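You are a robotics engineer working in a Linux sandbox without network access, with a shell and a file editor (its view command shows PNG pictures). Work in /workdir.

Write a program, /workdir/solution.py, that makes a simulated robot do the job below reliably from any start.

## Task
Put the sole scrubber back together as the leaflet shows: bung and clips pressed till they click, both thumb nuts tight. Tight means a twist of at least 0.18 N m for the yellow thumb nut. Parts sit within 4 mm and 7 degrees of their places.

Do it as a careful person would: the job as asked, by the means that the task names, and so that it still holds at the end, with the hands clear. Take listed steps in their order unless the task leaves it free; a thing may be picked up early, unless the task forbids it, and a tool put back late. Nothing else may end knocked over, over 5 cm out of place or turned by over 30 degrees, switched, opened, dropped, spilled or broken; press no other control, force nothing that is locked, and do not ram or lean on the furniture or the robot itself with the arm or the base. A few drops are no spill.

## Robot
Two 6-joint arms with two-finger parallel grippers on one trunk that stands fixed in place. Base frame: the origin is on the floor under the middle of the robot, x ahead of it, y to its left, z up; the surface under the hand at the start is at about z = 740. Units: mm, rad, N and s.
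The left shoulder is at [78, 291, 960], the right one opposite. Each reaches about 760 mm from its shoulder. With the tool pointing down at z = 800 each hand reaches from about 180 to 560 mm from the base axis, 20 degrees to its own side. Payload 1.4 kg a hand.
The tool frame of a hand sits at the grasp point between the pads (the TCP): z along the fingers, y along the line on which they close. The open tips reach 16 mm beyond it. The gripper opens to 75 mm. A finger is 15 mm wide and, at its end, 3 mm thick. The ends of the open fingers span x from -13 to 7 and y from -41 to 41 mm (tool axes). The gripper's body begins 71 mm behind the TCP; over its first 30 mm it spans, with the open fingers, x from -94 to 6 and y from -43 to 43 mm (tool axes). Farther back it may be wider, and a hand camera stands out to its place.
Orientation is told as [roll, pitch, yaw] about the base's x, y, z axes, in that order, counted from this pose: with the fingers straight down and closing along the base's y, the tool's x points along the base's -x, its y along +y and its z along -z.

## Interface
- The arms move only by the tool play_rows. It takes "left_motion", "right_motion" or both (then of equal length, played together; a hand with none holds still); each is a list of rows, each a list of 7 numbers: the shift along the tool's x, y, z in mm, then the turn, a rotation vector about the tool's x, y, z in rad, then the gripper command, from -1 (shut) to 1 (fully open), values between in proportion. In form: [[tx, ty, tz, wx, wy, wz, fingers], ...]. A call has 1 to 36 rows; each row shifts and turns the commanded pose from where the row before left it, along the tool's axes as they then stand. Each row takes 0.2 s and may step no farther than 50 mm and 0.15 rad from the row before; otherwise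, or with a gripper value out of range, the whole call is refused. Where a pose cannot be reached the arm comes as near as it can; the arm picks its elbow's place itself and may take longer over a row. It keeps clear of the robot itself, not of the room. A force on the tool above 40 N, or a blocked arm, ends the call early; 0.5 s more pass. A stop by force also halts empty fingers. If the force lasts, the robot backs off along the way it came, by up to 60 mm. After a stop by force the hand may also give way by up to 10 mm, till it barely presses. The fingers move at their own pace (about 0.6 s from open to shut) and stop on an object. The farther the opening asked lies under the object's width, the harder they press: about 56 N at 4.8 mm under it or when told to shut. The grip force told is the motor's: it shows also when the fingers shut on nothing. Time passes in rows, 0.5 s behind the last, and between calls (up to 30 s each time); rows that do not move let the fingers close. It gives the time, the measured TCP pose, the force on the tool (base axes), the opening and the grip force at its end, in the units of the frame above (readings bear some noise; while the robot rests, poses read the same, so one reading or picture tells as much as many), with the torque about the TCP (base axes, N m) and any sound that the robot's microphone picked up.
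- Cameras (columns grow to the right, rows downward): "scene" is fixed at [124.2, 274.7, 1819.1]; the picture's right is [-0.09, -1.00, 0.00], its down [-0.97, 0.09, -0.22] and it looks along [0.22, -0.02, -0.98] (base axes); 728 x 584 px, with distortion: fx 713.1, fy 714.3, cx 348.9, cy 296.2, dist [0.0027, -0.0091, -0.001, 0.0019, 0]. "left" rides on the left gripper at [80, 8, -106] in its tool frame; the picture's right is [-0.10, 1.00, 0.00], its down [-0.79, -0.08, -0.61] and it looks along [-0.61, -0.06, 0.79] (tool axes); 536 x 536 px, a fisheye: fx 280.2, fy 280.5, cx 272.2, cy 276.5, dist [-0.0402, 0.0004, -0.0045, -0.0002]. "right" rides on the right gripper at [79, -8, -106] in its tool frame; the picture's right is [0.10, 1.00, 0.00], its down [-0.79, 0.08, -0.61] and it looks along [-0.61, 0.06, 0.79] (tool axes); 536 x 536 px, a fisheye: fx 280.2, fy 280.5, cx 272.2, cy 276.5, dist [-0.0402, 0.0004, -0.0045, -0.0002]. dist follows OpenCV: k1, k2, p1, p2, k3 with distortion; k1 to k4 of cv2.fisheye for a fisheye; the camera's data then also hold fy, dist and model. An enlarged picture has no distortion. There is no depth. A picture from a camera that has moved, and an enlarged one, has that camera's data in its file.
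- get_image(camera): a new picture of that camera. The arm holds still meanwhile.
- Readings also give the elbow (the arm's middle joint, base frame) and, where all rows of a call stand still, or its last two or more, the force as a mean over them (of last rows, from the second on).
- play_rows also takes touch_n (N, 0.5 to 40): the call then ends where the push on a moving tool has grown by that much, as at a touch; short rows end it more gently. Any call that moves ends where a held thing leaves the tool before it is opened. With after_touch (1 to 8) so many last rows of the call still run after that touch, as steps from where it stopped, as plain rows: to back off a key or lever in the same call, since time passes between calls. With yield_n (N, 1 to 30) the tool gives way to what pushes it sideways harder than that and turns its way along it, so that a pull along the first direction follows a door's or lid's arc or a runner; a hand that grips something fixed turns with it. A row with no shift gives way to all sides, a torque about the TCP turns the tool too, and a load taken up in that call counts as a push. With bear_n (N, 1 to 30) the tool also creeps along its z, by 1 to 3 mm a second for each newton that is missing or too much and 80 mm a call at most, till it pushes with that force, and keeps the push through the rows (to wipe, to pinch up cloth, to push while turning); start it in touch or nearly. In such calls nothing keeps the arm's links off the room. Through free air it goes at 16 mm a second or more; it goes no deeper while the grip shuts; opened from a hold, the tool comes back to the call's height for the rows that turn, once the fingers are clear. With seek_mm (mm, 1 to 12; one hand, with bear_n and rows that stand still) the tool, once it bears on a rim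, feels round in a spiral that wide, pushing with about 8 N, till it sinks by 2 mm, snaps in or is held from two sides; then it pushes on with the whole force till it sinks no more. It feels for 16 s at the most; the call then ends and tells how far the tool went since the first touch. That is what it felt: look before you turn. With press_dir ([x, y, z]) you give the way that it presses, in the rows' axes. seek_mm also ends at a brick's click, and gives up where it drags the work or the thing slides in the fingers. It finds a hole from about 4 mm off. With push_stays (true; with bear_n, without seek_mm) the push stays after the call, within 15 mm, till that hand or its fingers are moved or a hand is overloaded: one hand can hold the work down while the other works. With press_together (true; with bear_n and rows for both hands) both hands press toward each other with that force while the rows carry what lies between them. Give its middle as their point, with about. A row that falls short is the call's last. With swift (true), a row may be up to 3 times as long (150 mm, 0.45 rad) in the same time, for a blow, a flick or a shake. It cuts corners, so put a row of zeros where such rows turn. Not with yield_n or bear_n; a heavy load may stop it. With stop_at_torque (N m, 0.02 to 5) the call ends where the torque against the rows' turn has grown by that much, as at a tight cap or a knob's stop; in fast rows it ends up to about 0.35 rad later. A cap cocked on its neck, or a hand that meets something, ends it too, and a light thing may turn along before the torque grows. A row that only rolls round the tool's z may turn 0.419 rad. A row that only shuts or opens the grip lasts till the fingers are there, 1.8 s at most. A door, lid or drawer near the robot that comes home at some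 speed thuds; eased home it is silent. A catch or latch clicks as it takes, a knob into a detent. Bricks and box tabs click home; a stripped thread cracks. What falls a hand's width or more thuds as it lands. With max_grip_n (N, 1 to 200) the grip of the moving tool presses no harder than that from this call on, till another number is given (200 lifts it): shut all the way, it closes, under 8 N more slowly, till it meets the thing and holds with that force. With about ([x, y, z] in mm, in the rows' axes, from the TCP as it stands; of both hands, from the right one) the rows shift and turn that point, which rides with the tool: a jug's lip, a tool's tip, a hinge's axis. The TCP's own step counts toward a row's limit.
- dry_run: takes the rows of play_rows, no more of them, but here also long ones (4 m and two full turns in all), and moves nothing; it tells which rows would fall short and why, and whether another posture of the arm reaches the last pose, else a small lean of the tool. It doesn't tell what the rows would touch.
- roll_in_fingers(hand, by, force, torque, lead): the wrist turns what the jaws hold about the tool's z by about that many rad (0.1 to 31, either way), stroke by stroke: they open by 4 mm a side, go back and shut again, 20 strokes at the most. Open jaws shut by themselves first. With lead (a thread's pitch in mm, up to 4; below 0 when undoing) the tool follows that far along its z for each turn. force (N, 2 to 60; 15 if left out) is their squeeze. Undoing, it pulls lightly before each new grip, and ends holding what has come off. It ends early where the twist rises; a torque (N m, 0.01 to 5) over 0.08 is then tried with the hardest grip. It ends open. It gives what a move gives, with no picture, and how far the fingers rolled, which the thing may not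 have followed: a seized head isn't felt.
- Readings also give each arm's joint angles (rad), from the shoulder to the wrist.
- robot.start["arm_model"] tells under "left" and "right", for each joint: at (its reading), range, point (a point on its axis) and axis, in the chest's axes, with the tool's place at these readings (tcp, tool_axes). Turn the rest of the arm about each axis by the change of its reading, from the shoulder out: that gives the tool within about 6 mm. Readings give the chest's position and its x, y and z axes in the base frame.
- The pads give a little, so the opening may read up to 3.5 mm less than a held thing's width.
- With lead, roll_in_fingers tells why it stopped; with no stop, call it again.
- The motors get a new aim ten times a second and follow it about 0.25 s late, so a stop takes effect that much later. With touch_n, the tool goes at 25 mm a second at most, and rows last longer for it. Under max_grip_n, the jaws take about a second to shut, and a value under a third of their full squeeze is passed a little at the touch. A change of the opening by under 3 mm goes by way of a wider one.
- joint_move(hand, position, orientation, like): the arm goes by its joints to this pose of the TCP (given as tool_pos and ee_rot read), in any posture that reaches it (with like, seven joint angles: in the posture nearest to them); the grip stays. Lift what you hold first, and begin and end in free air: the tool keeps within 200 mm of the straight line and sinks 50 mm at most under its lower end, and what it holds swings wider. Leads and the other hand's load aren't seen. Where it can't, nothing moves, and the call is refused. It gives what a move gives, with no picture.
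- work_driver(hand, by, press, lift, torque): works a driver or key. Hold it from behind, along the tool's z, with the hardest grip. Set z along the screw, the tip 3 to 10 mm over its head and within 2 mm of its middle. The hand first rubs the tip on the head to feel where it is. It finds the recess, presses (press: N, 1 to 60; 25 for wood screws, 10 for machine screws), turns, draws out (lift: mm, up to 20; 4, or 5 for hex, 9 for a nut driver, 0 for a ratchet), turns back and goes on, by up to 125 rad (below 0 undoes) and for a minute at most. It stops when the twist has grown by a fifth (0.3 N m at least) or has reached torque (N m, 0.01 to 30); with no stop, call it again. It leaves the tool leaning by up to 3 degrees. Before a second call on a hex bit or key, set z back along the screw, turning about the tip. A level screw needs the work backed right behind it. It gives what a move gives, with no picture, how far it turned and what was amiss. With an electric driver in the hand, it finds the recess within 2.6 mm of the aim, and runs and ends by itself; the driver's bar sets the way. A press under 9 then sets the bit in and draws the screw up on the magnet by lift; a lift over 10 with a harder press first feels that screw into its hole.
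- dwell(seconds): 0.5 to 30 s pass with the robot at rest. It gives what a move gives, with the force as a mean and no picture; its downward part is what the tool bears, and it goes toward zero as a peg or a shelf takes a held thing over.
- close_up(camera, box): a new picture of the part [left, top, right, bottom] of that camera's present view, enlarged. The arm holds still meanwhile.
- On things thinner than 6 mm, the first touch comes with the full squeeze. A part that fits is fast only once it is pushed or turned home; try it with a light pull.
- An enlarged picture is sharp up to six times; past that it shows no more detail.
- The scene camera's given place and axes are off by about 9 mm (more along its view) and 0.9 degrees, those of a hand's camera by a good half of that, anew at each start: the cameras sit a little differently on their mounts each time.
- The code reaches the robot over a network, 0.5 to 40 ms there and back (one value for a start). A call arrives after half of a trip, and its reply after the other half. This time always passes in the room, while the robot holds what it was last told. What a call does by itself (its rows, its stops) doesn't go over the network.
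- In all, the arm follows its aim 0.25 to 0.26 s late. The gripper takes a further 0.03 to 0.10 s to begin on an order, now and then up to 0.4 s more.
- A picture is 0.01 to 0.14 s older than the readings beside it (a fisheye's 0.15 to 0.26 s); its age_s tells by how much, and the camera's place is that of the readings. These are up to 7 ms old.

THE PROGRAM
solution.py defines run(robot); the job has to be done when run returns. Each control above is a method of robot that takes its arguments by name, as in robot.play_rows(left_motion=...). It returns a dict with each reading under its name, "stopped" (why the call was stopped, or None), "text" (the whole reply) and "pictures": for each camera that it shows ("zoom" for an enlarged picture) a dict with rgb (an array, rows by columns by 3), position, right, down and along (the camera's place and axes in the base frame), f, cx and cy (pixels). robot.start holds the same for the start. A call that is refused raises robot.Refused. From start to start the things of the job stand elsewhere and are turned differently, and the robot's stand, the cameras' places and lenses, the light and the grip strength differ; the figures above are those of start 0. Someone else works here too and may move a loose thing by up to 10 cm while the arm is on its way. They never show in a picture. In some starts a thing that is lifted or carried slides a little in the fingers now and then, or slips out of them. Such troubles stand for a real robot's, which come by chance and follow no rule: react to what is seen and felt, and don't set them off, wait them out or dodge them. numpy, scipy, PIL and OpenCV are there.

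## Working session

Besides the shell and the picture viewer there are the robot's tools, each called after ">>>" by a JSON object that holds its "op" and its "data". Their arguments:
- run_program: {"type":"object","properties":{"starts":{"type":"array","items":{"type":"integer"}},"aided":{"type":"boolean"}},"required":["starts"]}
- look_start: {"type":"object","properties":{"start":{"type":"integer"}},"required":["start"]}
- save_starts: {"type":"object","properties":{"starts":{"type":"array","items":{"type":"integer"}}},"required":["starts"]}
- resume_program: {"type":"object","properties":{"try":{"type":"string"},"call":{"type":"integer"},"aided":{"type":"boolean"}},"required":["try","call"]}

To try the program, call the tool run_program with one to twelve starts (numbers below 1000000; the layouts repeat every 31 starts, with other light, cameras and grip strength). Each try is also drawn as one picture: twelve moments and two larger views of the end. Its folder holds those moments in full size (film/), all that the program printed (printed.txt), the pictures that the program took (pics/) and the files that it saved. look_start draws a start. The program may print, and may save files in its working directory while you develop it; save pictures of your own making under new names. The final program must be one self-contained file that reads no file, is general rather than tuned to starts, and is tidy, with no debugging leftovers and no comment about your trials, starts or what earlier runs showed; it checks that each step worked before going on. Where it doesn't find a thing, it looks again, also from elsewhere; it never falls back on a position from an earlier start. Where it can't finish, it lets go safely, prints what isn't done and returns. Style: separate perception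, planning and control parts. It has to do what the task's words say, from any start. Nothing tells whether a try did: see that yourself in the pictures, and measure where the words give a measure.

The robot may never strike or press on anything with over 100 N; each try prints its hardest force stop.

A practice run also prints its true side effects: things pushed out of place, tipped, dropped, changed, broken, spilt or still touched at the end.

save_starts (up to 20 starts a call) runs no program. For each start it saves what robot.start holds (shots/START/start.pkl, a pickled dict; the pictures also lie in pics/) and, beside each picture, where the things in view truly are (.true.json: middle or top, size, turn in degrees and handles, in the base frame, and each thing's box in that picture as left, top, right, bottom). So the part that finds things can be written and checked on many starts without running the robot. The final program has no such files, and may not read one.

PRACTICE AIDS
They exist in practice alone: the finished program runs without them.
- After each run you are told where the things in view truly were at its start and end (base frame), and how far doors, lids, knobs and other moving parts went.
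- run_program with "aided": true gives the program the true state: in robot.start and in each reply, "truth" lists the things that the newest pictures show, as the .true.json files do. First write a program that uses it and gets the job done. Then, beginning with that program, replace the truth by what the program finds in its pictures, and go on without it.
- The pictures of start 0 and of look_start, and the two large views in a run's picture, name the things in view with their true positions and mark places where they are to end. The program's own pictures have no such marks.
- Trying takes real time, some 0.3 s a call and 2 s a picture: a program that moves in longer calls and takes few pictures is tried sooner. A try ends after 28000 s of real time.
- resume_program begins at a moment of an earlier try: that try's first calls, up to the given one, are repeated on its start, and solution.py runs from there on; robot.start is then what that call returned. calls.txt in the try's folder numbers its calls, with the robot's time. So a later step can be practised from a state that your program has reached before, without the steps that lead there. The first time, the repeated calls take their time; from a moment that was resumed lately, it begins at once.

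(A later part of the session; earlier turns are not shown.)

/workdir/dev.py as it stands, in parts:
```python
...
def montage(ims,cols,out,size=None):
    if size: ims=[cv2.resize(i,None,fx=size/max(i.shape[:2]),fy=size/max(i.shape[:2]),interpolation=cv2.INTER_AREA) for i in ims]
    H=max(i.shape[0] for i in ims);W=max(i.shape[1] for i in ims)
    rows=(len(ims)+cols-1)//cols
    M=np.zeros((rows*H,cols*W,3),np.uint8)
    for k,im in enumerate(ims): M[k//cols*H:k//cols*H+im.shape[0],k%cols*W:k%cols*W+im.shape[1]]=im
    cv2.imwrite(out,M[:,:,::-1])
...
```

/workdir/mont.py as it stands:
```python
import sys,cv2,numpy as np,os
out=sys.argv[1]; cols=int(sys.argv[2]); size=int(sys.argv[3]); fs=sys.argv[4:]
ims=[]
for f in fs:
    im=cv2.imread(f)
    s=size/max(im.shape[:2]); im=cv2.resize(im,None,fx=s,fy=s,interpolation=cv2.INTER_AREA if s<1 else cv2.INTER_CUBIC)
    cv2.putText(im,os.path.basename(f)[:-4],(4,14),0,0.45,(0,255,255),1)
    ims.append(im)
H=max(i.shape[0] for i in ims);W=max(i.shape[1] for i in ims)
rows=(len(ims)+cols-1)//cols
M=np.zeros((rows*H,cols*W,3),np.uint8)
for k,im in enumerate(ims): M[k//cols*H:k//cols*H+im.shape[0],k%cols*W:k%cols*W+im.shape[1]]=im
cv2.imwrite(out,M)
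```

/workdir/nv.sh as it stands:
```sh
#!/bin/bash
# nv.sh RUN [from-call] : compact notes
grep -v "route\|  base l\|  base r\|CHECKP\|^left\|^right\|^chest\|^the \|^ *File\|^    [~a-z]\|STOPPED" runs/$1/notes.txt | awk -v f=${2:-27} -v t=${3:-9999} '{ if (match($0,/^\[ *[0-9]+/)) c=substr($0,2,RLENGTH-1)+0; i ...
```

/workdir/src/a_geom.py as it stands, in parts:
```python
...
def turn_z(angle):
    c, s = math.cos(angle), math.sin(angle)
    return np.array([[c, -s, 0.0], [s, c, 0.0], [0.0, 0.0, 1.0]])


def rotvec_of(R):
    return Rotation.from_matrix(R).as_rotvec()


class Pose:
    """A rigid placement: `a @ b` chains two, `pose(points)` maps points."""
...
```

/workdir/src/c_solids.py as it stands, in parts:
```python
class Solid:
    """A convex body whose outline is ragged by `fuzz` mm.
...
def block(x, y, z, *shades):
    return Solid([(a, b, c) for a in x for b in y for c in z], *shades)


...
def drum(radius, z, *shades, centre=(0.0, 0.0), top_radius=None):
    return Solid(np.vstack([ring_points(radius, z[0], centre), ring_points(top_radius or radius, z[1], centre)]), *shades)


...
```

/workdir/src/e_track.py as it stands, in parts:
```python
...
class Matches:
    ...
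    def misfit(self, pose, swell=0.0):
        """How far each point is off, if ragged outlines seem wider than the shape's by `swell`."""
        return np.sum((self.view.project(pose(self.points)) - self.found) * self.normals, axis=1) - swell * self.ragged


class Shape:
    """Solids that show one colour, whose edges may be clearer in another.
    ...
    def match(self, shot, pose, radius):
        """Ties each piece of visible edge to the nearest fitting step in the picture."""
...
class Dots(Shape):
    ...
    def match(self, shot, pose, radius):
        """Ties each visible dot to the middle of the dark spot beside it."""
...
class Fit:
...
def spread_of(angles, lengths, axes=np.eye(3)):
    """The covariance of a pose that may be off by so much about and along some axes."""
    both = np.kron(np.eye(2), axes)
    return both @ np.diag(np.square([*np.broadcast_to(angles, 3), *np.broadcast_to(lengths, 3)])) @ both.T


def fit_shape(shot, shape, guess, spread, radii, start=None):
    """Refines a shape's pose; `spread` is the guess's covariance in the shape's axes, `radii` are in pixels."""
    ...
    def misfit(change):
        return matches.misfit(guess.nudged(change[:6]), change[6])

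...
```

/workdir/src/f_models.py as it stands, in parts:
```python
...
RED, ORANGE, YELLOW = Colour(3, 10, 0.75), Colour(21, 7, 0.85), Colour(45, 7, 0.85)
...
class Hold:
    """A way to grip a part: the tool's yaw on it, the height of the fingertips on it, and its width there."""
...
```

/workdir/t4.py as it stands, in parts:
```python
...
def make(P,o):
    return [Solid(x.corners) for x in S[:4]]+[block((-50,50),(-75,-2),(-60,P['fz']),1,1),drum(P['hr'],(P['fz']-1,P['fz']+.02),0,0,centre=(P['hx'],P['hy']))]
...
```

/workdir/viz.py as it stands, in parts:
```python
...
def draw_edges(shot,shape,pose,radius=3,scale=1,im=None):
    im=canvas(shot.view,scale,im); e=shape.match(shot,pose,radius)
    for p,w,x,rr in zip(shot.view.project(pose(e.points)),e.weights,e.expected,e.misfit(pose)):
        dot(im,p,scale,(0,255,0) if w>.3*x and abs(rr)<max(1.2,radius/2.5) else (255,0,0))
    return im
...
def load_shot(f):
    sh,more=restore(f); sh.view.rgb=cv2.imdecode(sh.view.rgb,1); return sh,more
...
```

```bash
cd /workdir && f() { W=150 ./nv.sh $1 $2 $3 | grep -v "believed\|TEXT \['\]\|study\|at part" | sed -e 's/ F \[.*short[^]]*\]//' -e 's/^\[ *\([0-9]*\) [0-9]*s\]/\1/' -e 's/Hold(yaw=//' | awk '!(/TRUE/ && /\[74[09]\.0/)'; }; f 013_start60 50 188
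```

```text
50 done drain bung share 0.99 amount 94 [-0.03 -0.01 -2.51] [-0.74 -0.51 -1.26]
50 TRUE [ -1.69 -41.32 -49.38] yaw -10 tilt 0 [753.0, 775.0]
50 PLAN sieve left 15 26.0 0.1 1.5707963267948966, tips=5, width=6, cost=0.0)
53 rest sieve share 1.00 amount 280 [-0.19 -0.14 0.22] [ 1. 0.48 -1.4 ]
57 gripped 5.2 of 6 [0.84 0.14 0.2 ] 52.1
62 held sieve share 1.00 amount 232 [ 0.11 -0.14 0. ] [-0.54 0.11 0.1 ]
62 TRUE [ -2.7 -44.31 31.61] yaw 0 tilt 1 [836.0, 854.0]
64 settled off [ 2.55 -2.06 46.48] rot [-5.94 -4.3 -0.14] F [-2.6, -0.2, 0.4] M [0.03, -0.07, 0.07] open 5.2 short [-0.01 0.04 -0.19 0.31 0.09
65 entered off [-1.61 4.36 23.19] rot [-0.7 -1.18 0.06] F [1.2, -1.7, -1.0] M [-0.04, 0.07, 0.02] open 5.2 short [ 0.01 -0.14 0.27 -0.14 1.35 
66 lowered off [-0.9 0.77 0.18] rot [ 0.12 0.06 -0.02] F [0.4, 1.4, 5.3] M [-0.07, 0.2, -0.05] open 5.2 short [ 0.12 0.05 -0.04 0.08 -0.09 0.1
67 relaxed off [-0.65 1.15 0.58] rot [ 0.15 0.04 -0.02] 
72 done sieve share 1.00 amount 200 [0.03 0.02 0.03] [-1.19 1.03 -0.22]
72 TRUE [ -2.74 -42.3 -27.42] yaw 0 tilt 0 [778.0, 794.0]
72 PLAN roller brush left 15 67.0 0.1 0, tips=-8, width=47, cost=0.0)
75 rest roller brush share 0.74 amount 88 [-0. 0.02 1.83] [-1.43 -0.57 0.13]
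79 gripped 46.2 of 47 [ 0.48 -0.19 1.64] 52.2
84 held roller brush share 0.67 amount 68 [ 0. -0.02 -0.05] [-0.31 0.51 0.15]
84 TRUE [ -3.82 -44.34 36.4 ] yaw 0 tilt 36 [817.0, 883.0]
88 settled off [ 0.11 0.21 17.75] rot [ 0.01 -0.04 -0.08] F [-0.1, -0.8, -2.1] M [0.02, 0.02, 0.04] open 46.2 short [ 0. 0.04 0.12 -0.14 0. 0.
89 entered off [-0.07 1.12 7.84] rot [ 0.39 -0.04 -0.1 ] F [1.8, -0.9, 0.7] M [0.0, 0.02, 0.01] open 46.2 short [ 0.01 -0. -0.31 0.64 -0.16 0.
90 lowered off [0.13 0.97 0.61] rot [ 0.42 0.07 -0.18] F [1.2, -0.8, 3.0] M [0.16, 0.0, 0.01] open 46.2 short [-0.07 0.14 -0.07 0.22 -0.27 0.1
91 relaxed off [0.36 1.34 0.63] rot [ 0.5 0.02 -0.18] 
96 done roller brush share 0.82 amount 84 [ 0. 0.01 -0.36] [-1.72 0.53 0.17]
96 TRUE [ -2.88 -41.39 6.32] yaw 0 tilt 34 [787.0, 853.0]
96 PLAN axle clip left 15 48.0 0.03 0, tips=11, width=28, cost=0.0)
99 rest axle clip share 0.71 amount 131 [-0.02 -0.01 -1.95] [ 1.46 0.45 -1.65]
104 gripped 27.0 of 28 [-0.78 0.88 -0.72] 52.3
109 held axle clip share 0.76 amount 109 [-0.16 3.91 2. ] [ 0.26 0.13 -0.55]
109 TRUE [ 61. -41.01 47.62] yaw 182 tilt 0 [848.0, 875.0]
113 settled off [-0.35 -0.92 20.81] rot [-0.13 0.01 -0. ] F [-1.2, -0.2, -0.8] M [0.0, -0.02, 0.0] open 27.0 short [ 0. 0. -0.04 -0.15 0.09 0.0
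114 entered off [-0.92 -1.5 15.11] rot [-0.02 -0.06 -0.11] F [-2.1, 0.4, 5.7] M [-0.01, -0.05, -0.03] open 27.0 short [ 0. 0.53 -0.35 -0.18 0.0
115 TEXT ['the left tool went since the first touch: [1.5, -0.5, -17.4]', 'stopped in row 4 (left hand): it sank and bears again, or is held fr
115 sought off [ 0.14 0.1 -1.78] rot [ 0.35 -0.37 0.33] 
116 relaxed off [ 0.36 0.42 -1.5 ] rot [ 0.39 -0.39 0.27] F [-1.2, 0.5, -0.2] M [-0.03, -0.01, 0.01] open 27.0 short [ 0. -0.03 0.11 -0.06 0. 0
116 TRUE [ 60. -41.02 12.62] yaw 180 tilt 4 [812.0, 840.0]
119 held axle clip share 0.76 amount 109 [ 0.09 0.03 -0. ] [ 0.09 -0.02 -0.11]
123 settled off [-0.82 -1.12 19.95] rot [-0.18 0.2 -0.09]
124 entered off [-0.63 -0.56 8.12] rot [-0.4 0.41 0.06] F [1.2, -1.4, 2.1] M [-0.02, 0.02, -0.04] open 27.0 short [-0.02 -0.74 0.07 0.11 -0.08 
125 lowered off [-0.73 -0.58 -2.11] rot [-0.42 0.42 0.07] F [-1.0, 0.8, 5.5] M [0.04, -0.05, 0.0] open 27.0 short [-0.01 -0.54 0.43 -0.47 -0.08
126 TEXT ['the left tool went since the first touch: [0.4, 1.6, 0.3]']
126 SEEK ended without stop
127 TEXT ["stopped in row 2 (left hand): the force on the tool changed by as much as was asked; the commanded pose now lies on the row's line, 
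127 sought off [-0.85 1.2 -1.72] rot [ 1.09 -3.82 -0.18] 
128 relaxed off [-0.9 1.02 -1.08] rot [ 1.02 -3.81 -0.04] F [1.7, -2.1, -0.5] M [0.04, 0.06, -0.09] open 27.0 short [ 0. 0.06 0.07 -0.15 0. -0.
128 TRUE [ 57.97 -41.04 12.59] yaw 179 tilt 7 [812.0, 841.0]
131 held axle clip share 0.77 amount 110 [ 0.13 0.04 -0.09] [-0.07 0.03 0.09]
135 settled off [-0.12 -0. 21.25] rot [0.07 0.07 0.02]
136 entered off [-0.45 -1.43 15.54] rot [-0.12 0.03 -0.03] F [0.4, 0.2, 5.3] M [0.08, -0.03, 0.0] open 27.0 short [-0.05 0.37 0.03 -0.5 0.05 -0
137 TEXT ['the left tool went since the first touch: [1.6, -3.6, -17.8]', 'heard: snap', 'stopped in row 4 (left hand): it sank and bears again
137 sought off [ 2.85 0.63 -2. ] rot [-0.28 0.26 0.41] snap
138 TEXT ['heard: pop']
138 relaxed off [ 2.94 0.76 -2.07] rot [-0.25 0.23 0.4 ]
143 done axle clip share 0.65 amount 110 [ 0.34 -2.41 0.29] [ 2.51 0.67 -2.1 ]
143 TRUE [ 63.95 -41. 11.56] yaw 179 tilt 0 [812.0, 839.0]
143 PLAN axle clip left 22 48.0 0.07 0, tips=11, width=28, cost=0.0)
146 rest axle clip share 0.68 amount 133 [-0.07 0.01 -3.05] [ 1.01 -0.06 -0.83]
152 gripped 26.6 of 28 [-1.44 0.57 -0.63] 52.3
157 held axle clip share 0.72 amount 108 [0.42 3.99 0.9 ] [-0.52 0.46 0.68]
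157 TRUE [-69.02 -43.92 46.8 ] yaw 180 tilt 0 [846.0, 873.0]
157 TRUE [ 63.97 -41.03 11.8 ] yaw 179 tilt 0 [812.0, 839.0]
161 settled off [-0.96 -2.12 20.68] rot [-0.59 0.23 -0. ] F [0.0, 0.3, 0.3] M [-0.04, -0.02, 0.02] open 26.6 short [ 0.02 -0. -0.01 -0.49 -0.04
162 entered off [-0.45 -0.15 18.01] rot [-0.1 0.11 0. ] F [0.1, 0.6, 9.6] M [0.08, -0.05, 0.01] open 26.6 short [ 0.03 0.42 0.71 -1.28 -0.06 0.
163 TEXT ['the left tool went since the first touch: [0.0, 0.3, -3.0]']
163 SEEK ended without stop
164 TEXT ["stopped in row 2 (left hand): the force on the tool changed by as much as was asked; the commanded pose now lies on the row's line, 
164 sought off [-0.21 1.69 15.34] rot [ 3.39 -2.55 -0.96] 
165 relaxed off [-0.16 1.85 15.76] rot [ 3.41 -2.56 -0.96] F [-0.2, 0.0, 0.6] M [0.01, -0.02, -0.02] open 26.6 short [ 0. 0.03 0.06 -0.06 0. 0.
165 TRUE [-72.02 -42.94 27.8 ] yaw 178 tilt 7 [826.0, 856.0]
165 TRUE [ 63.97 -41.03 11.8 ] yaw 179 tilt 0 [812.0, 839.0]
168 held axle clip share 0.75 amount 112 [0.04 0. 0.04] [-0.05 0.08 0.09]
171 settled off [-0.23 0.07 19.99] rot [-0.19 0.07 0.16] F [-0.2, 0.8, -0.6] M [0.01, 0.03, -0.01] open 26.6 short [ 0. -0.12 0.13 -0.1 -0.09 -
172 entered off [-0.92 0.34 13.52] rot [-0. 0.28 0.1 ] F [1.4, 0.9, 5.0] M [0.04, 0.03, -0.01] open 26.6 short [ 0.01 0. 0.18 -0.24 -0.27 -0.06
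173 lowered off [-0.86 0.34 12.16] rot [0.22 0.18 0.31] F [0.0, 1.1, 13.3] M [0.17, 0.05, -0.03] open 26.6 short [ 0.02 1.46 1.1 -2.28 -0.27 -0
174 TEXT ['the left tool went since the first touch: [0.7, 1.3, 0.1]']
174 SEEK ended without stop
175 TEXT ["stopped in row 1 (left hand): the force on the tool changed by as much as was asked; the commanded pose now lies on the row's line, 
175 sought off [-1.08 1.58 13.92] rot [-0.41 -2.83 -0.4 ] 
176 relaxed off [-0.91 1.65 14.05] rot [-0.4 -2.88 -0.44] F [-0.9, 0.7, 1.3] M [0.06, -0.02, -0.01] open 26.6 short [ 0. 0. 0.02 -0.02 0.05 0.0
176 TRUE [-71.98 -40.88 26.63] yaw 178 tilt 7 [826.0, 855.0]
176 TRUE [ 64.03 -40.99 11.63] yaw 179 tilt 0 [812.0, 839.0]
179 held axle clip share 0.73 amount 110 [0.02 0.05 0.03] [ 0.14 -0.03 -0.11]
183 settled off [ 0.6 1.79 20.5 ] rot [ 0.33 -0.15 0.03] 
184 entered off [-1.3 0.55 13.19] rot [ 0.25 0.33 -0.21] F [-1.9, 0.8, 4.0] M [-0.01, 0.01, 0.02] open 26.6 short [ 0.02 0.08 0. -0.08 -0.36 0.
185 lowered off [-1.19 0.89 12.39] rot [0.34 0.32 0.01] F [-0.6, 1.3, 14.3] M [0.16, 0.03, -0.01] open 26.6 short [ 0.01 1.4 1.27 -2.46 -0.41 0
186 TEXT ['the left tool went since the first touch: [0.7, 1.5, 0.2]']
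186 SEEK ended without stop
187 TEXT ["stopped in row 2 (left hand): the force on the tool changed by as much as was asked; the commanded pose now lies on the row's line, 
187 sought off [-1.5 1.64 13.69] rot [-0.29 -2.65 -1.09] 
188 relaxed off [-1.53 1.52 13.93] rot [-0.33 -2.64 -1.1 ] F [-2.0, 0.3, 0.0] M [-0.01, -0.07, 0.0] open 26.6 short [ 0. 0.01 0.06 -0.11 0. 0.0
188 TRUE [-72.95 -40.87 26.59] yaw 178 tilt 7 [826.0, 855.0]
188 TRUE [ 64.05 -40.98 11.59] yaw 179 tilt 0 [812.0, 839.0]
188 Traceback (most recent call last):
<run_path>.Unfinished: no luck

188 end
```

```bash
cd /workdir && ls runs/013_start60/dbg | grep -v base; python3 mont.py tmp/a.png 3 520 $(ls runs/013_start60/dbg/{099,109,143,157}_*{rest,held,done}.jpg runs/013_start16/dbg/*{rest,held}.jpg 2>/dev/null | sort -u | grep -v "16/dbg/0[23]" | head -6)
```

```text
026_015_world.jpg
029_017_rest.jpg
037_019_held.jpg
050_021_done.jpg
053_023_rest.jpg
062_025_held.jpg
072_027_done.jpg
075_029_rest.jpg
084_031_held.jpg
096_033_done.jpg
099_035_rest.jpg
109_037_held.jpg
119_039_held.jpg
131_041_held.jpg
143_043_done.jpg
146_045_rest.jpg
157_047_held.jpg
168_049_held.jpg
179_051_held.jpg
```

View /workdir/tmp/a.png

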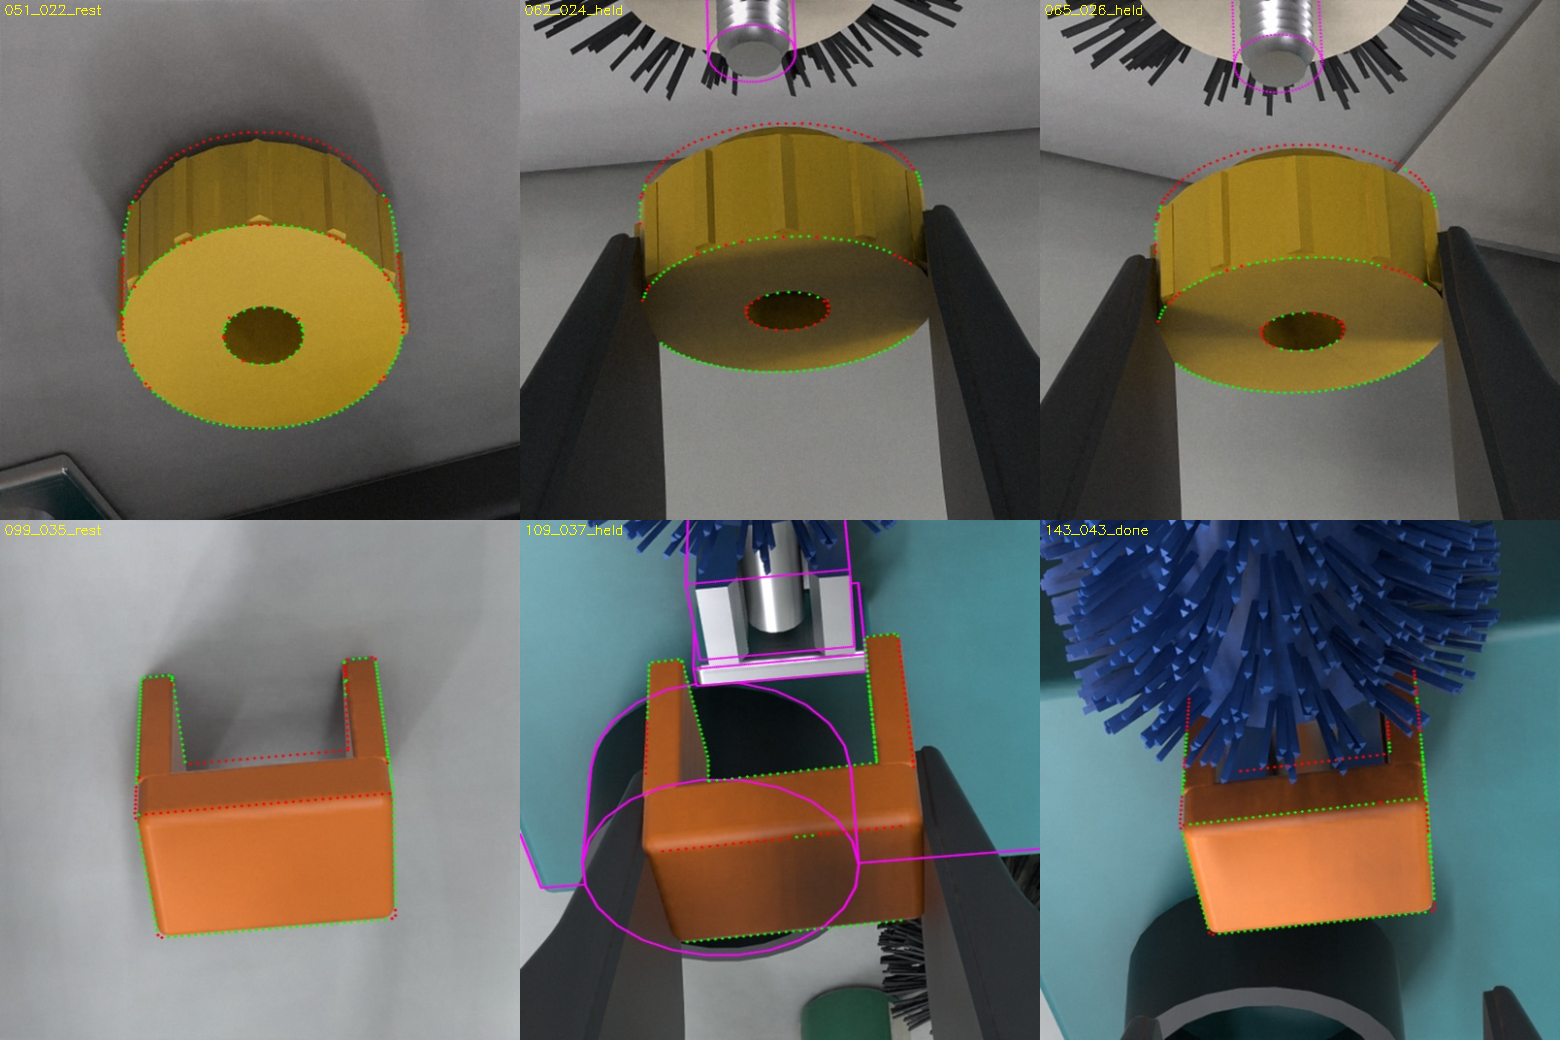

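```bash
cd /workdir && cat > nw.sh <<'E'
#!/bin/bash
# nw.sh RUN from to : very compact notes
W=400 ./nv.sh $1 $2 $3 | grep -v "believed\|TEXT \['\]\|study\|at part\|SEEK end\|changed by as much" | sed -e 's/ M \[.*short[^]]*\]//' -e 's/^\[ *\([0-9]*\) [0-9]*s\]/\1/' -e 's/Hold(yaw=//' -e 's/, .stopped in row.*//' -e 's/the [a-z]* tool went since the first touch/went/' | awk '!(/TRUE/ && /\[74[09]\.0/)' | cut -c1-${WW:-130}
E
chmod +x nw.sh; ./nw.sh 013_start39 47 107 | grep -v "relaxed"; echo; ./nw.sh 013_start52 68 148 | grep -v relaxed
```

```text
49 held sieve share 0.99 amount 238 [-1.89 0.31 0.06] [ 0.02 -0.36 0.36]
53 settled off [-0.11 -4.92 48.27] rot [-6.6 -3.6 -0. ] F [1.6, -2.0, 0.6] 
54 entered off [-1.52 3.56 22.69] rot [-0.45 -0.83 -0.01] F [2.6, -2.2, -1.3] 
55 lowered off [-0.9 0.47 0.11] rot [-0.05 0.36 0. ] F [2.2, -1.2, 5.6] 
61 done sieve share 1.00 amount 199 [0.08 0. 0.37] [-1.19 1.39 -0.12]
61 TRUE [ -0.44 -43.77 -25.82] yaw 0 tilt 0 [778.0, 794.0]
61 PLAN soap bottle right 30 42.5 0.39 0, tips=70, width=22.5, cost=0.3)
65 rest soap bottle share 0.90 amount 210 [-0.02 -0.03 0.65] [ 0.7 -0.98 1.85]
71 gripped 21.3 of 22.5 [-1.64 0.14 0.74] 51.2
76 held soap bottle share 0.81 amount 201 [ 1.38 1.19 -0.14] [ 0.09 -0.15 -0.46]
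76 TRUE [114.79 -58.55 75.66] yaw 23 tilt 1 [844.0, 930.0]
79 settled off [-0.3 -0.26 23.55] rot [-0.03 0.07 0.03] F [2.0, 1.0, -1.4] 
80 entered off [ 0.01 -0.53 11.01] rot [-0.35 -0.11 0.04] F [1.3, 0.7, 0.3] 
81 lowered off [ 0.08 -0.46 3.49] rot [-0.04 0.03 0.03] F [-1.7, -0.9, 7.4] 
82 TEXT ['went: [2.5, -2.7, 0.2]']
83 sought off [0.27 1.01 4.3 ] rot [-1.09 1.82 0.98] F [-1.4, -0.1, 1.1] 
84 TRUE [114.79 -53.55 44.66] yaw 24 tilt 3 [813.0, 900.0]
87 held soap bottle share 0.80 amount 207 [0.07 0.03 0.01] [ 0.14 -0.18 0.28]
91 settled off [-0.21 1.35 23.7 ] rot [ 0.19 -0.01 -0.11] F [1.1, -0.1, -2.1] 
92 entered off [-0.01 -1.41 11.08] rot [-0.52 -0.11 0.01] F [0.9, 1.1, 0.4] 
93 lowered off [-0.34 -0.6 3.26] rot [-0.21 0.04 0.02] F [-0.1, -0.2, 8.4] 
94 TEXT ['went: [0.9, 3.1, 0.5]']
95 sought off [-0.37 -0.44 4.04] rot [-0.93 -1.92 -0.29] F [0.0, 0.3, 0.1] 
96 TRUE [111.84 -54.46 43.49] yaw 23 tilt 4 [811.0, 900.0]
99 held soap bottle share 0.79 amount 210 [0.03 0.01 0. ] [ 0.22 -0.2 0.24]
102 settled off [-0.24 -0.31 23.46] rot [-0.05 0.14 -0.04] F [-0.6, -0.2, -1.0] 
103 entered off [-0.25 -1.33 11.34] rot [-0.35 -0.18 0.35] F [0.8, -0.4, 0.7] 
104 lowered off [-0.33 -1.21 3.31] rot [-0.13 -0.21 0.38] F [-0.5, -0.5, 8.2] 
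105 TEXT ['went: [3.7, -1.1, 0.4]']
106 sought off [ 0.88 -0.32 3.9 ] rot [-2.21 0.49 0.84] F [-0.6, 0.0, 0.0] 
107 TRUE [113.89 -53.4 43.38] yaw 24 tilt 4 [812.0, 899.0]
107 Traceback (most recent call last):
<run_path>.Unfinished: no luck

107 end

72 done roller brush share 0.73 amount 72 [-0. 0.01 -0.12] [-0.06 0.44 0.41]
72 TRUE [ 1.06 -30.94 8.96] yaw 180 tilt 4 [795.0, 845.0]
72 PLAN axle clip right 7 48.0 0.75 0, tips=11, width=28, cost=0.0)
76 rest axle clip share 0.69 amount 90 [-0.01 -0.02 -1.06] [ 0.08 -0.57 -1.24]
82 gripped 27.0 of 28 [ 0.98 -0.84 1.08] 55.8
87 held axle clip share 0.47 amount 57 [ 0.21 -2.6 -0.46] [-1.86 -0.15 0.99]
87 TRUE [ 66.68 -30.26 50.15] yaw 1 tilt 0 [848.0, 875.0]
91 settled off [ 0.37 -1.1 20.61] rot [-0.28 0.06 0.01] F [0.9, 2.1, -0.3] 
92 entered off [ 1.86 -2.61 16.14] rot [-0.16 -0.45 0.15] F [1.7, 1.2, 7.1] 
93 TEXT ['went: [1.0, 2.2, -17.7]', 'heard: snap'
93 sought off [ 0.83 -0.03 -0.23] rot [ 0.41 -0.67 -0.04] F [-0.2, 0.5, -0.5] snap
99 done axle clip share 0.80 amount 102 [-0.03 0. 0.85] [-2.16 -0.38 -1.63]
99 TRUE [ 66.63 -31.24 15.14] yaw 1 tilt 0 [812.0, 839.0]
99 PLAN axle clip right 38 48.0 2.31 0, tips=11, width=28, cost=0.0)
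102 rest axle clip share 0.61 amount 121 [ 0.01 -0.01 -6.15] [-1.34 -1.16 -0.82]
108 gripped 26.6 of 28 [-0.21 -0.71 -0.35] 55.7
113 held axle clip share 0.58 amount 79 [-0.03 -0.04 0.06] [-0.03 -0.07 1.79]
113 TRUE [ 66.88 -31.42 15.35] yaw 1 tilt 0 [812.0, 839.0]
113 TRUE [-62.12 -30.22 51.35] yaw 180 tilt 0 [848.0, 875.0]
117 settled off [-0.88 0.26 22.18] rot [0.16 0.2 0.06] F [0.6, 1.1, -0.6] 
118 entered off [-0.67 0.21 16.99] rot [-0.15 0.4 -0.22] F [1.5, 1.8, 4.7] 
119 TEXT ['went: [1.0, -0.2, -17.7]', 'heard: snap'
119 sought off [-0.89 0.69 -0.09] rot [-0.24 0.21 -0.16] F [-0.4, 0.6, 2.9] snap
125 done axle clip share 0.50 amount 63 [-0.03 0.01 -0.75] [-2.86 0.24 -0.99]
125 TRUE [ 66.85 -31.39 15.2 ] yaw 1 tilt 0 [812.0, 839.0]
125 TRUE [-65.15 -31.21 15.2 ] yaw 180 tilt 0 [812.0, 839.0]
125 PLAN soap bottle right 15 54.0 0.01 0, tips=38, width=34, cost=0.0)
128 rest soap bottle share 0.75 amount 296 [ 0.26 0.26 -1.81] [ 0.21 -0.18 1.69]
132 gripped 32.7 of 34 [-0.45 0.53 0.33] 56.1
137 held soap bottle share 0.66 amount 156 [ 0.07 0.1 -0. ] [-0.36 0.15 -0.51]
137 TRUE [111.05 -43.65 80.26] yaw 154 tilt 0 [848.0, 934.0]
140 settled off [ 0.03 0.16 23.45] rot [0.05 0.04 0.02] F [-0.7, -1.4, -0.9] 
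141 entered off [ 0.12 -0.47 9.26] rot [-0.12 -0.13 0.03] F [0.4, 1.3, 0.7] 
142 lowered off [ 0.5 -0.78 -0.13] rot [-0.05 -0.04 0.03] F [0.7, -1.5, 5.3] 
148 done soap bottle share 0.79 amount 187 [ 0.02 -0.07 0.29] [ 0.4 -0.34 0.07]
148 TRUE [115.04 -45.64 43.2 ] yaw 154 tilt 0 [812.0, 897.0]
148 end
```

```bash
cd /workdir && python3 mont.py tmp/a.png 3 480 $(ls runs/013_start39/dbg/*{rest,held}.jpg | sort | tail -4 | head -2) $(ls runs/013_start52/dbg/*{rest,held,done}.jpg | sort | tail -3) $(ls runs/013_start52/dbg/*done.jpg | sort | tail -2 | head -1)
```

```text
(no output)
```

View /workdir/tmp/a.png

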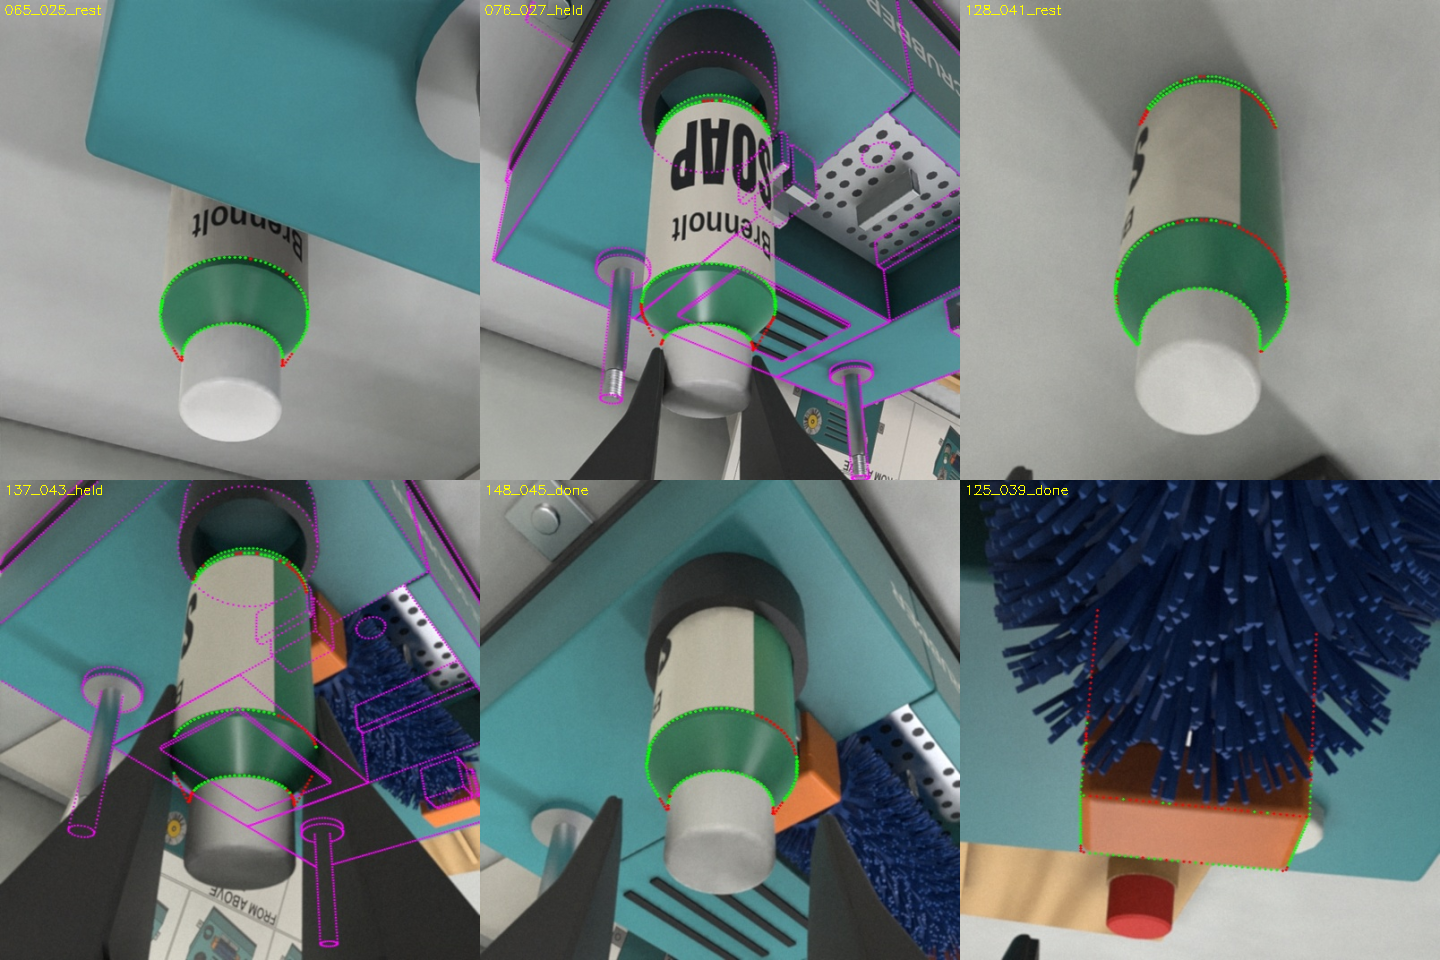

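```bash
cd /workdir && grep -n "def load_shot" -A12 viz.py; cat > t31.py <<'E'
from viz import *
import time
def shots_of(kind, names=('rest','held')):
    out=[]
    for f in sorted(glob.glob('runs/01[23]_*/ck/*_shot_*.pkl')):
        if not any(n in f for n in names): continue
        shot,more=load_shot(f)
        if more['kind'].name==kind.name: out.append((f,shot,more))
    return out
def rounded(x,y,z,r,*sh):
    k=r*(1-0.707); pts=[]
    for a,b,c in ((0,r,r),(r,0,r),(r,r,0),(k,k,r),(k,r,k),(r,k,k)):
        pts+=list(block((x[0]+a,x[1]-a),(y[0]+b,y[1]-b),(z[0]+c,z[1]-c)).corners)
    return Solid(pts,*sh)
def clip_shape(p):
    return Shape(ORANGE,[rounded((-p['x'],p['x']),(-14,14),(p['b'],p['h']),p['r'],1,0.8),*(block((-p['lx'],p['lx']),(s*p['i'],s*p['o']),(0,p['b']+p['r']),0.8,0.8) for s in (-1,1))],True)
def nut_shape(p):
    return Shape(YELLOW,[drum(14,(p['b'],16),1,0.6),drum(p['hole'],(15.5,16.05),0.25,0.25),drum(p['boss'],(0,p['b']),0.6,0.6)],True)
def cost(shape,data,verbose=False):
    tot=0
    for f,shot,m in data:
        g=m['guess']; up=Pose(turn_z(g.yaw),g.p); sp=spread_of((0.012,0.012,0.1),5)
        fit=fit_shape(shot,shape,up,sp,(16,10,6,4,3),m.get('start'))
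        m['start']=fit.pose
        e=shape.match(shot,fit.pose,3); r=e.misfit(fit.pose); w=e.weights/e.expected
        c=(e.expected*(w*np.minimum(r**2,2.25)+(1-w)*2.25)).sum()/e.expected.sum(); tot+=c/len(data)
        if verbose: print(f[5:],'share %.2f c %.2f'%(fit.share,c),'lean',np.degrees(rotvec_of(fit.pose.R@up.R.T)),'z %.1f'%fit.pose.p[2], 'vs old',fit.pose.p-m['fit'].p)
    return tot
def descend(make,p,data,steps):
    best=cost(make(p),data)
    for step in steps:
        for k in p:
            for s in (1,-1):
                moved=False
                while True:
                    q={**p,k:round(p[k]+s*step,3)}
                    if q[k]<=0.05: break
                    c=cost(make(q),data)
                    if c<best-1e-4: p,best,moved=q,c,True
                    else: break
                if moved: break
        print(step,p,round(best,3),flush=True)
    return p
if __name__=='__main__':
    if sys.argv[1]=='clip':
        data=shots_of(CLIP); data=[d for d in data if '013' in d[0]]; data=[d for i,d in enumerate(data) if 'rest' in d[0] or 'rest' in data[i-1][0]]
        p=descend(clip_shape,dict(x=8.5,lx=8.5,b=20,h=26.8,r=1.2,i=10.4,o=14),data,(0.4,0.2,0.1)); cost(clip_shape(p),data,True)
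    else:
        data=shots_of(NUT)
        p=descend(nut_shape,dict(b=6,hole=4,boss=9),data,(0.4,0.2,0.1)); cost(nut_shape(p),data,True)
E
(time python3 t31.py clip > tmp/clip.txt 2>&1 &) ; time python3 t31.py nut; sleep 45; cat tmp/clip.txt
```

```text
19:def load_shot(f):
20-    sh,more=restore(f); sh.view.rgb=cv2.imdecode(sh.view.rgb,1); return sh,more
21-def zoom_at(run,ck,c,hand):
22-    """zoom shot at call c (the checkpoint was made right after it)"""
23-    R=Replay(run); st=restore(f'/workdir/runs/{run}/ck/{ck}.pkl')[0]; arm=st.arms[hand]; R.calls=c-1
24-    cap=st.eyes.capture(arm,R.reply(c-1)['pictures'][hand]); pic=R.reply(c)['pictures']['zoom']
25-    view=st.calibration.shot(cap).view; zoom=View(pic); probes=grid(*(np.arange(8,s-8,8) for s in zoom.size)); wide=view.pixels_of(zoom.rays_of(probes))
26-    ratio=[sample(zoom.rgb[...,k],probes).mean()/sample(view.rgb[...,k],wide).mean() for k in range(3)]
27-    return st.calibration.shot(Capture(hand,cap.joints,cap.opening,pic,cap.white*np.float32(ratio))),st
0.4 {'b': 5.6, 'hole': 4, 'boss': 9.8} 1.276
0.2 {'b': 5.4, 'hole': 4, 'boss': 10.0} 1.19
0.1 {'b': 5.6, 'hole': 4, 'boss': 9.6} 1.129
013_start16/ck/051_shot_rest.pkl share 0.63 c 0.90 lean [-0.5   0.42 -4.27] z -65.1 vs old [ 3.5  -1.17  3.25]
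013_start16/ck/062_shot_held.pkl share 0.47 c 1.24 lean [-0.42 -0.2  -2.16] z 90.0 vs old [-0.35 -4.01  2.05]
013_start16/ck/065_shot_held.pkl share 0.52 c 1.12 lean [-0.12 -0.24 -3.04] z 89.9 vs old [ 1.76 -3.78  2.1 ]
013_start2/ck/050_shot_rest.pkl share 0.65 c 0.88 lean [-0.11  0.03  3.63] z -63.8 vs old [ 2.39 -4.76  4.39]
013_start2/ck/058_shot_held.pkl share 0.46 c 1.26 lean [ 0.1   0.06 -0.4 ] z 89.0 vs old [0.01 0.04 0.18]
013_start2/ck/061_shot_held.pkl share 0.44 c 1.36 lean [-0.06  0.02  0.84] z 86.3 vs old [-0.07  0.05  0.17]
0.4 {'x': 8.5, 'lx': 8.9, 'b': 18.0, 'h': 26.8, 'r': 1.2, 'i': 10.4, 'o': 14} 0.879
0.2 {'x': 8.5, 'lx': 8.9, 'b': 18.0, 'h': 26.8, 'r': 1.2, 'i': 10.2, 'o': 14} 0.802
0.1 {'x': 8.5, 'lx': 8.9, 'b': 18.1, 'h': 26.9, 'r': 1.2, 'i': 10.2, 'o': 14} 0.781
013_start49/ck/055_shot_rest.pkl share 0.74 c 0.69 lean [-0.21 -0.11  4.55] z -70.3 vs old [-0.07 -0.46  0.56]
013_start49/ck/063_shot_held.pkl share 0.38 c 1.45 lean [-0.48  0.02 -0.14] z 32.6 vs old [6.29 0.16 5.98]
013_start52/ck/076_shot_rest.pkl share 0.67 c 0.83 lean [-0.03 -0.16 -1.02] z -72.4 vs old [0.09 0.15 0.87]
013_start52/ck/087_shot_held.pkl share 0.66 c 0.87 lean [ 0.   -0.33 -0.14] z 34.3 vs old [-2.8   0.04 -1.31]
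013_start52/ck/102_shot_rest.pkl share 0.83 c 0.55 lean [ 0.16 -0.39 -5.93] z -72.4 vs old [0.18 0.06 0.43]
013_start52/ck/113_shot_held.pkl share 0.55 c 1.13 lean [ 0.21 -0.13  0.75] z 36.7 vs old [-0.23 -0.07  0.24]
013_start60/ck/099_shot_rest.pkl share 0.80 c 0.59 lean [ 0.11 -0.5  -1.95] z -72.9 vs old [0.05 0.02 0.76]
013_start60/ck/109_shot_held.pkl share 0.96 c 0.20 lean [-0.07  0.02  2.  ] z 35.1 vs old [-0.11  0.12  1.24]
013_start60/ck/146_shot_rest.pkl share 0.67 c 0.82 lean [-0.18 -0.01 -3.12] z -72.1 vs old [-0.21  0.04  0.75]
013_start60/ck/157_shot_held.pkl share 0.76 c 0.72 lean [0.23 0.39 1.03] z 34.8 vs old [0.53 0.09 0.44]
real	0m8.786s
user	0m8.253s
sys	0m0.130s

real	0m28.138s
user	0m27.580s
sys	0m0.167s
```

```bash
cd /workdir && sed -n 1,18p viz.py; cat > t32.py <<'E'
from t31 import *
data=shots_of(CLIP); data=[d for d in data if '013' in d[0]]; data=[d for i,d in enumerate(data) if 'rest' in d[0] or 'rest' in data[i-1][0]]
sh=clip_shape({'x': 8.5, 'lx': 8.9, 'b': 18.1, 'h': 26.9, 'r': 1.2, 'i': 10.2, 'o': 14})
cost(sh,data); ims=[]
for f,shot,m in data:
    if 'held' in f or '076' in f:
        im=shot.view.rgb.copy(); draw_edges(im,shot,sh,m['start']); ims.append(im)
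montage(ims,3,'tmp/a.png',520)
E
python3 t32.py
```

```text
from dev import *
def dot(im,p,scale,col,r=14):
    if np.abs(p).max()<5000:
        q=np.round(((p+.5)*scale-.5)*16).astype(int); cv2.circle(im,tuple(map(int,q)),r,col,-1,cv2.LINE_AA,4)
def canvas(view,scale,im): return cv2.resize(view.rgb,None,fx=scale,fy=scale,interpolation=cv2.INTER_CUBIC) if im is None else im
def draw_edges(shot,shape,pose,radius=3,scale=1,im=None):
    im=canvas(shot.view,scale,im); e=shape.match(shot,pose,radius)
    for p,w,x,rr in zip(shot.view.project(pose(e.points)),e.weights,e.expected,e.misfit(pose)):
        dot(im,p,scale,(0,255,0) if w>.3*x and abs(rr)<max(1.2,radius/2.5) else (255,0,0))
    return im
def draw_wire(view,solids,pose,scale=1,im=None,col=(255,0,255),spacing=1.0):
    im=canvas(view,scale,im); eye=pose.inv()(view.pose.p)
    P=np.vstack([s.outline(eye,spacing)[0] for s in solids])
    ok=cast(solids,eye,unit(P-eye))[0]>np.linalg.norm(P-eye,axis=1)-1.0
    for p in view.project(pose(P[ok])): dot(im,p,scale,col,8)
    return im
def label(im,t): 
    im=np.ascontiguousarray(im).copy(); cv2.putText(im,str(t),(4,16),0,.55,(0,0,0),3); cv2.putText(im,str(t),(4,16),0,.55,(255,255,0),1); return imTraceback (most recent call last):
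  File "/workdir/t32.py", line 7, in <module>
    im=shot.view.rgb.copy(); draw_edges(im,shot,sh,m['start']); ims.append(im)
                             ~~~~~~~~~~^^^^^^^^^^^^^^^^^^^^^^^
  File "/workdir/viz.py", line 7, in draw_edges
    im=canvas(shot.view,scale,im); e=shape.match(shot,pose,radius)
  File "/workdir/viz.py", line 5, in canvas
    def canvas(view,scale,im): return cv2.resize(view.rgb,None,fx=scale,fy=scale,interpolation=cv2.INTER_CUBIC) if im is None else im
                                                 ^^^^^^^^
AttributeError: 'builtin_function_or_method' object has no attribute 'rgb'
```

View /workdir/tmp/a.png

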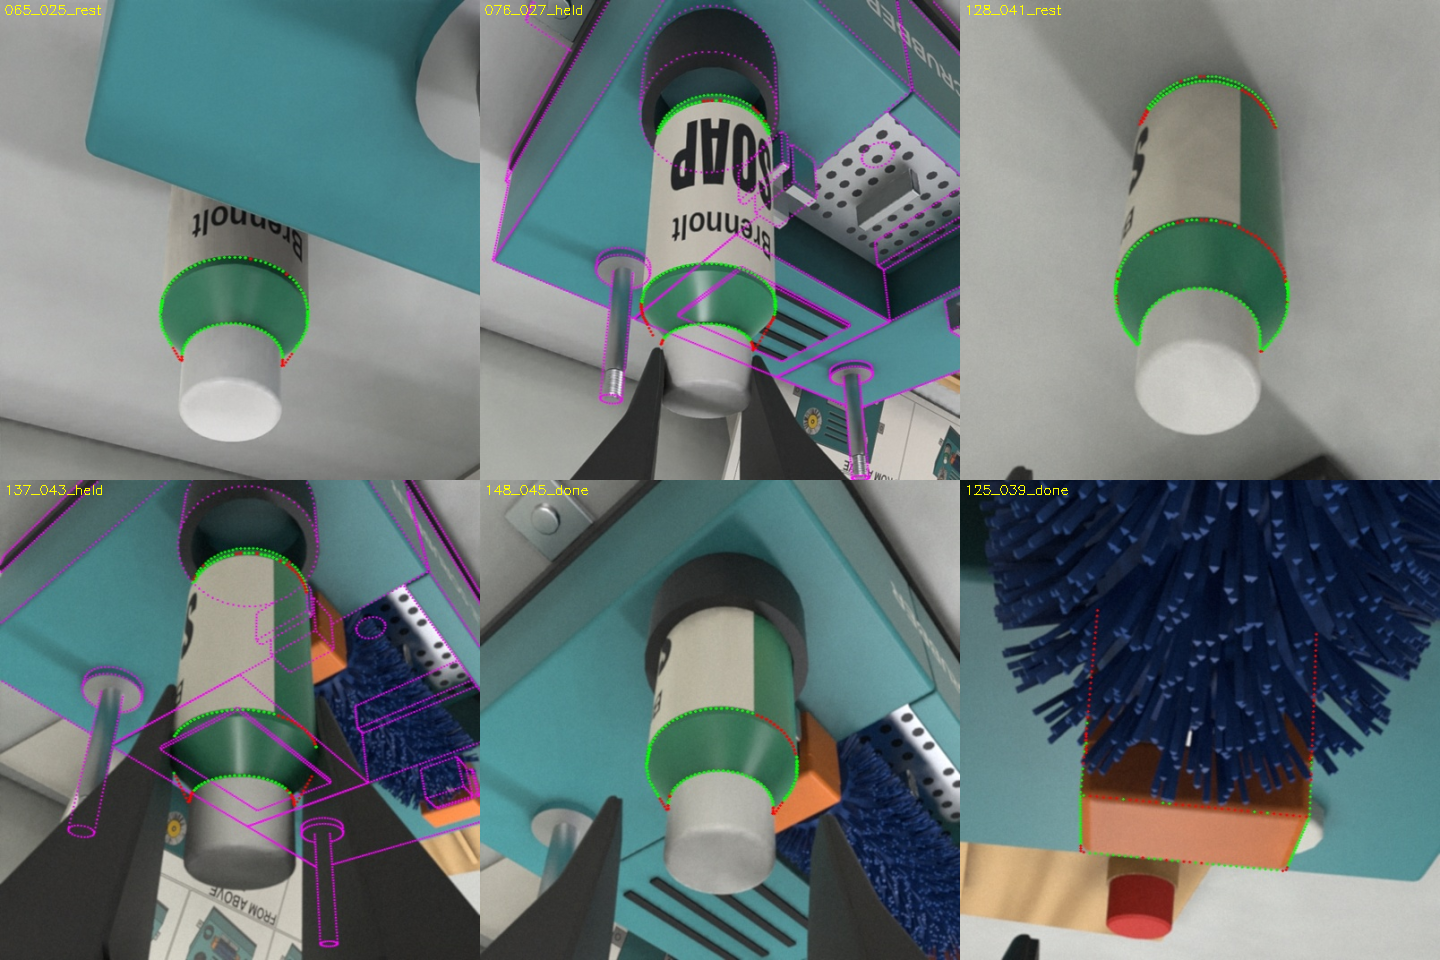

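```bash
cd /workdir && sed -i 's/im=shot.view.rgb.copy(); draw_edges(im,shot,sh,m\[.start.\]); ims.append(im)/ims.append(label(draw_edges(shot,sh,m["start"]),f[9:]))/' t32.py && python3 t32.py
```

```text
(no output)
```

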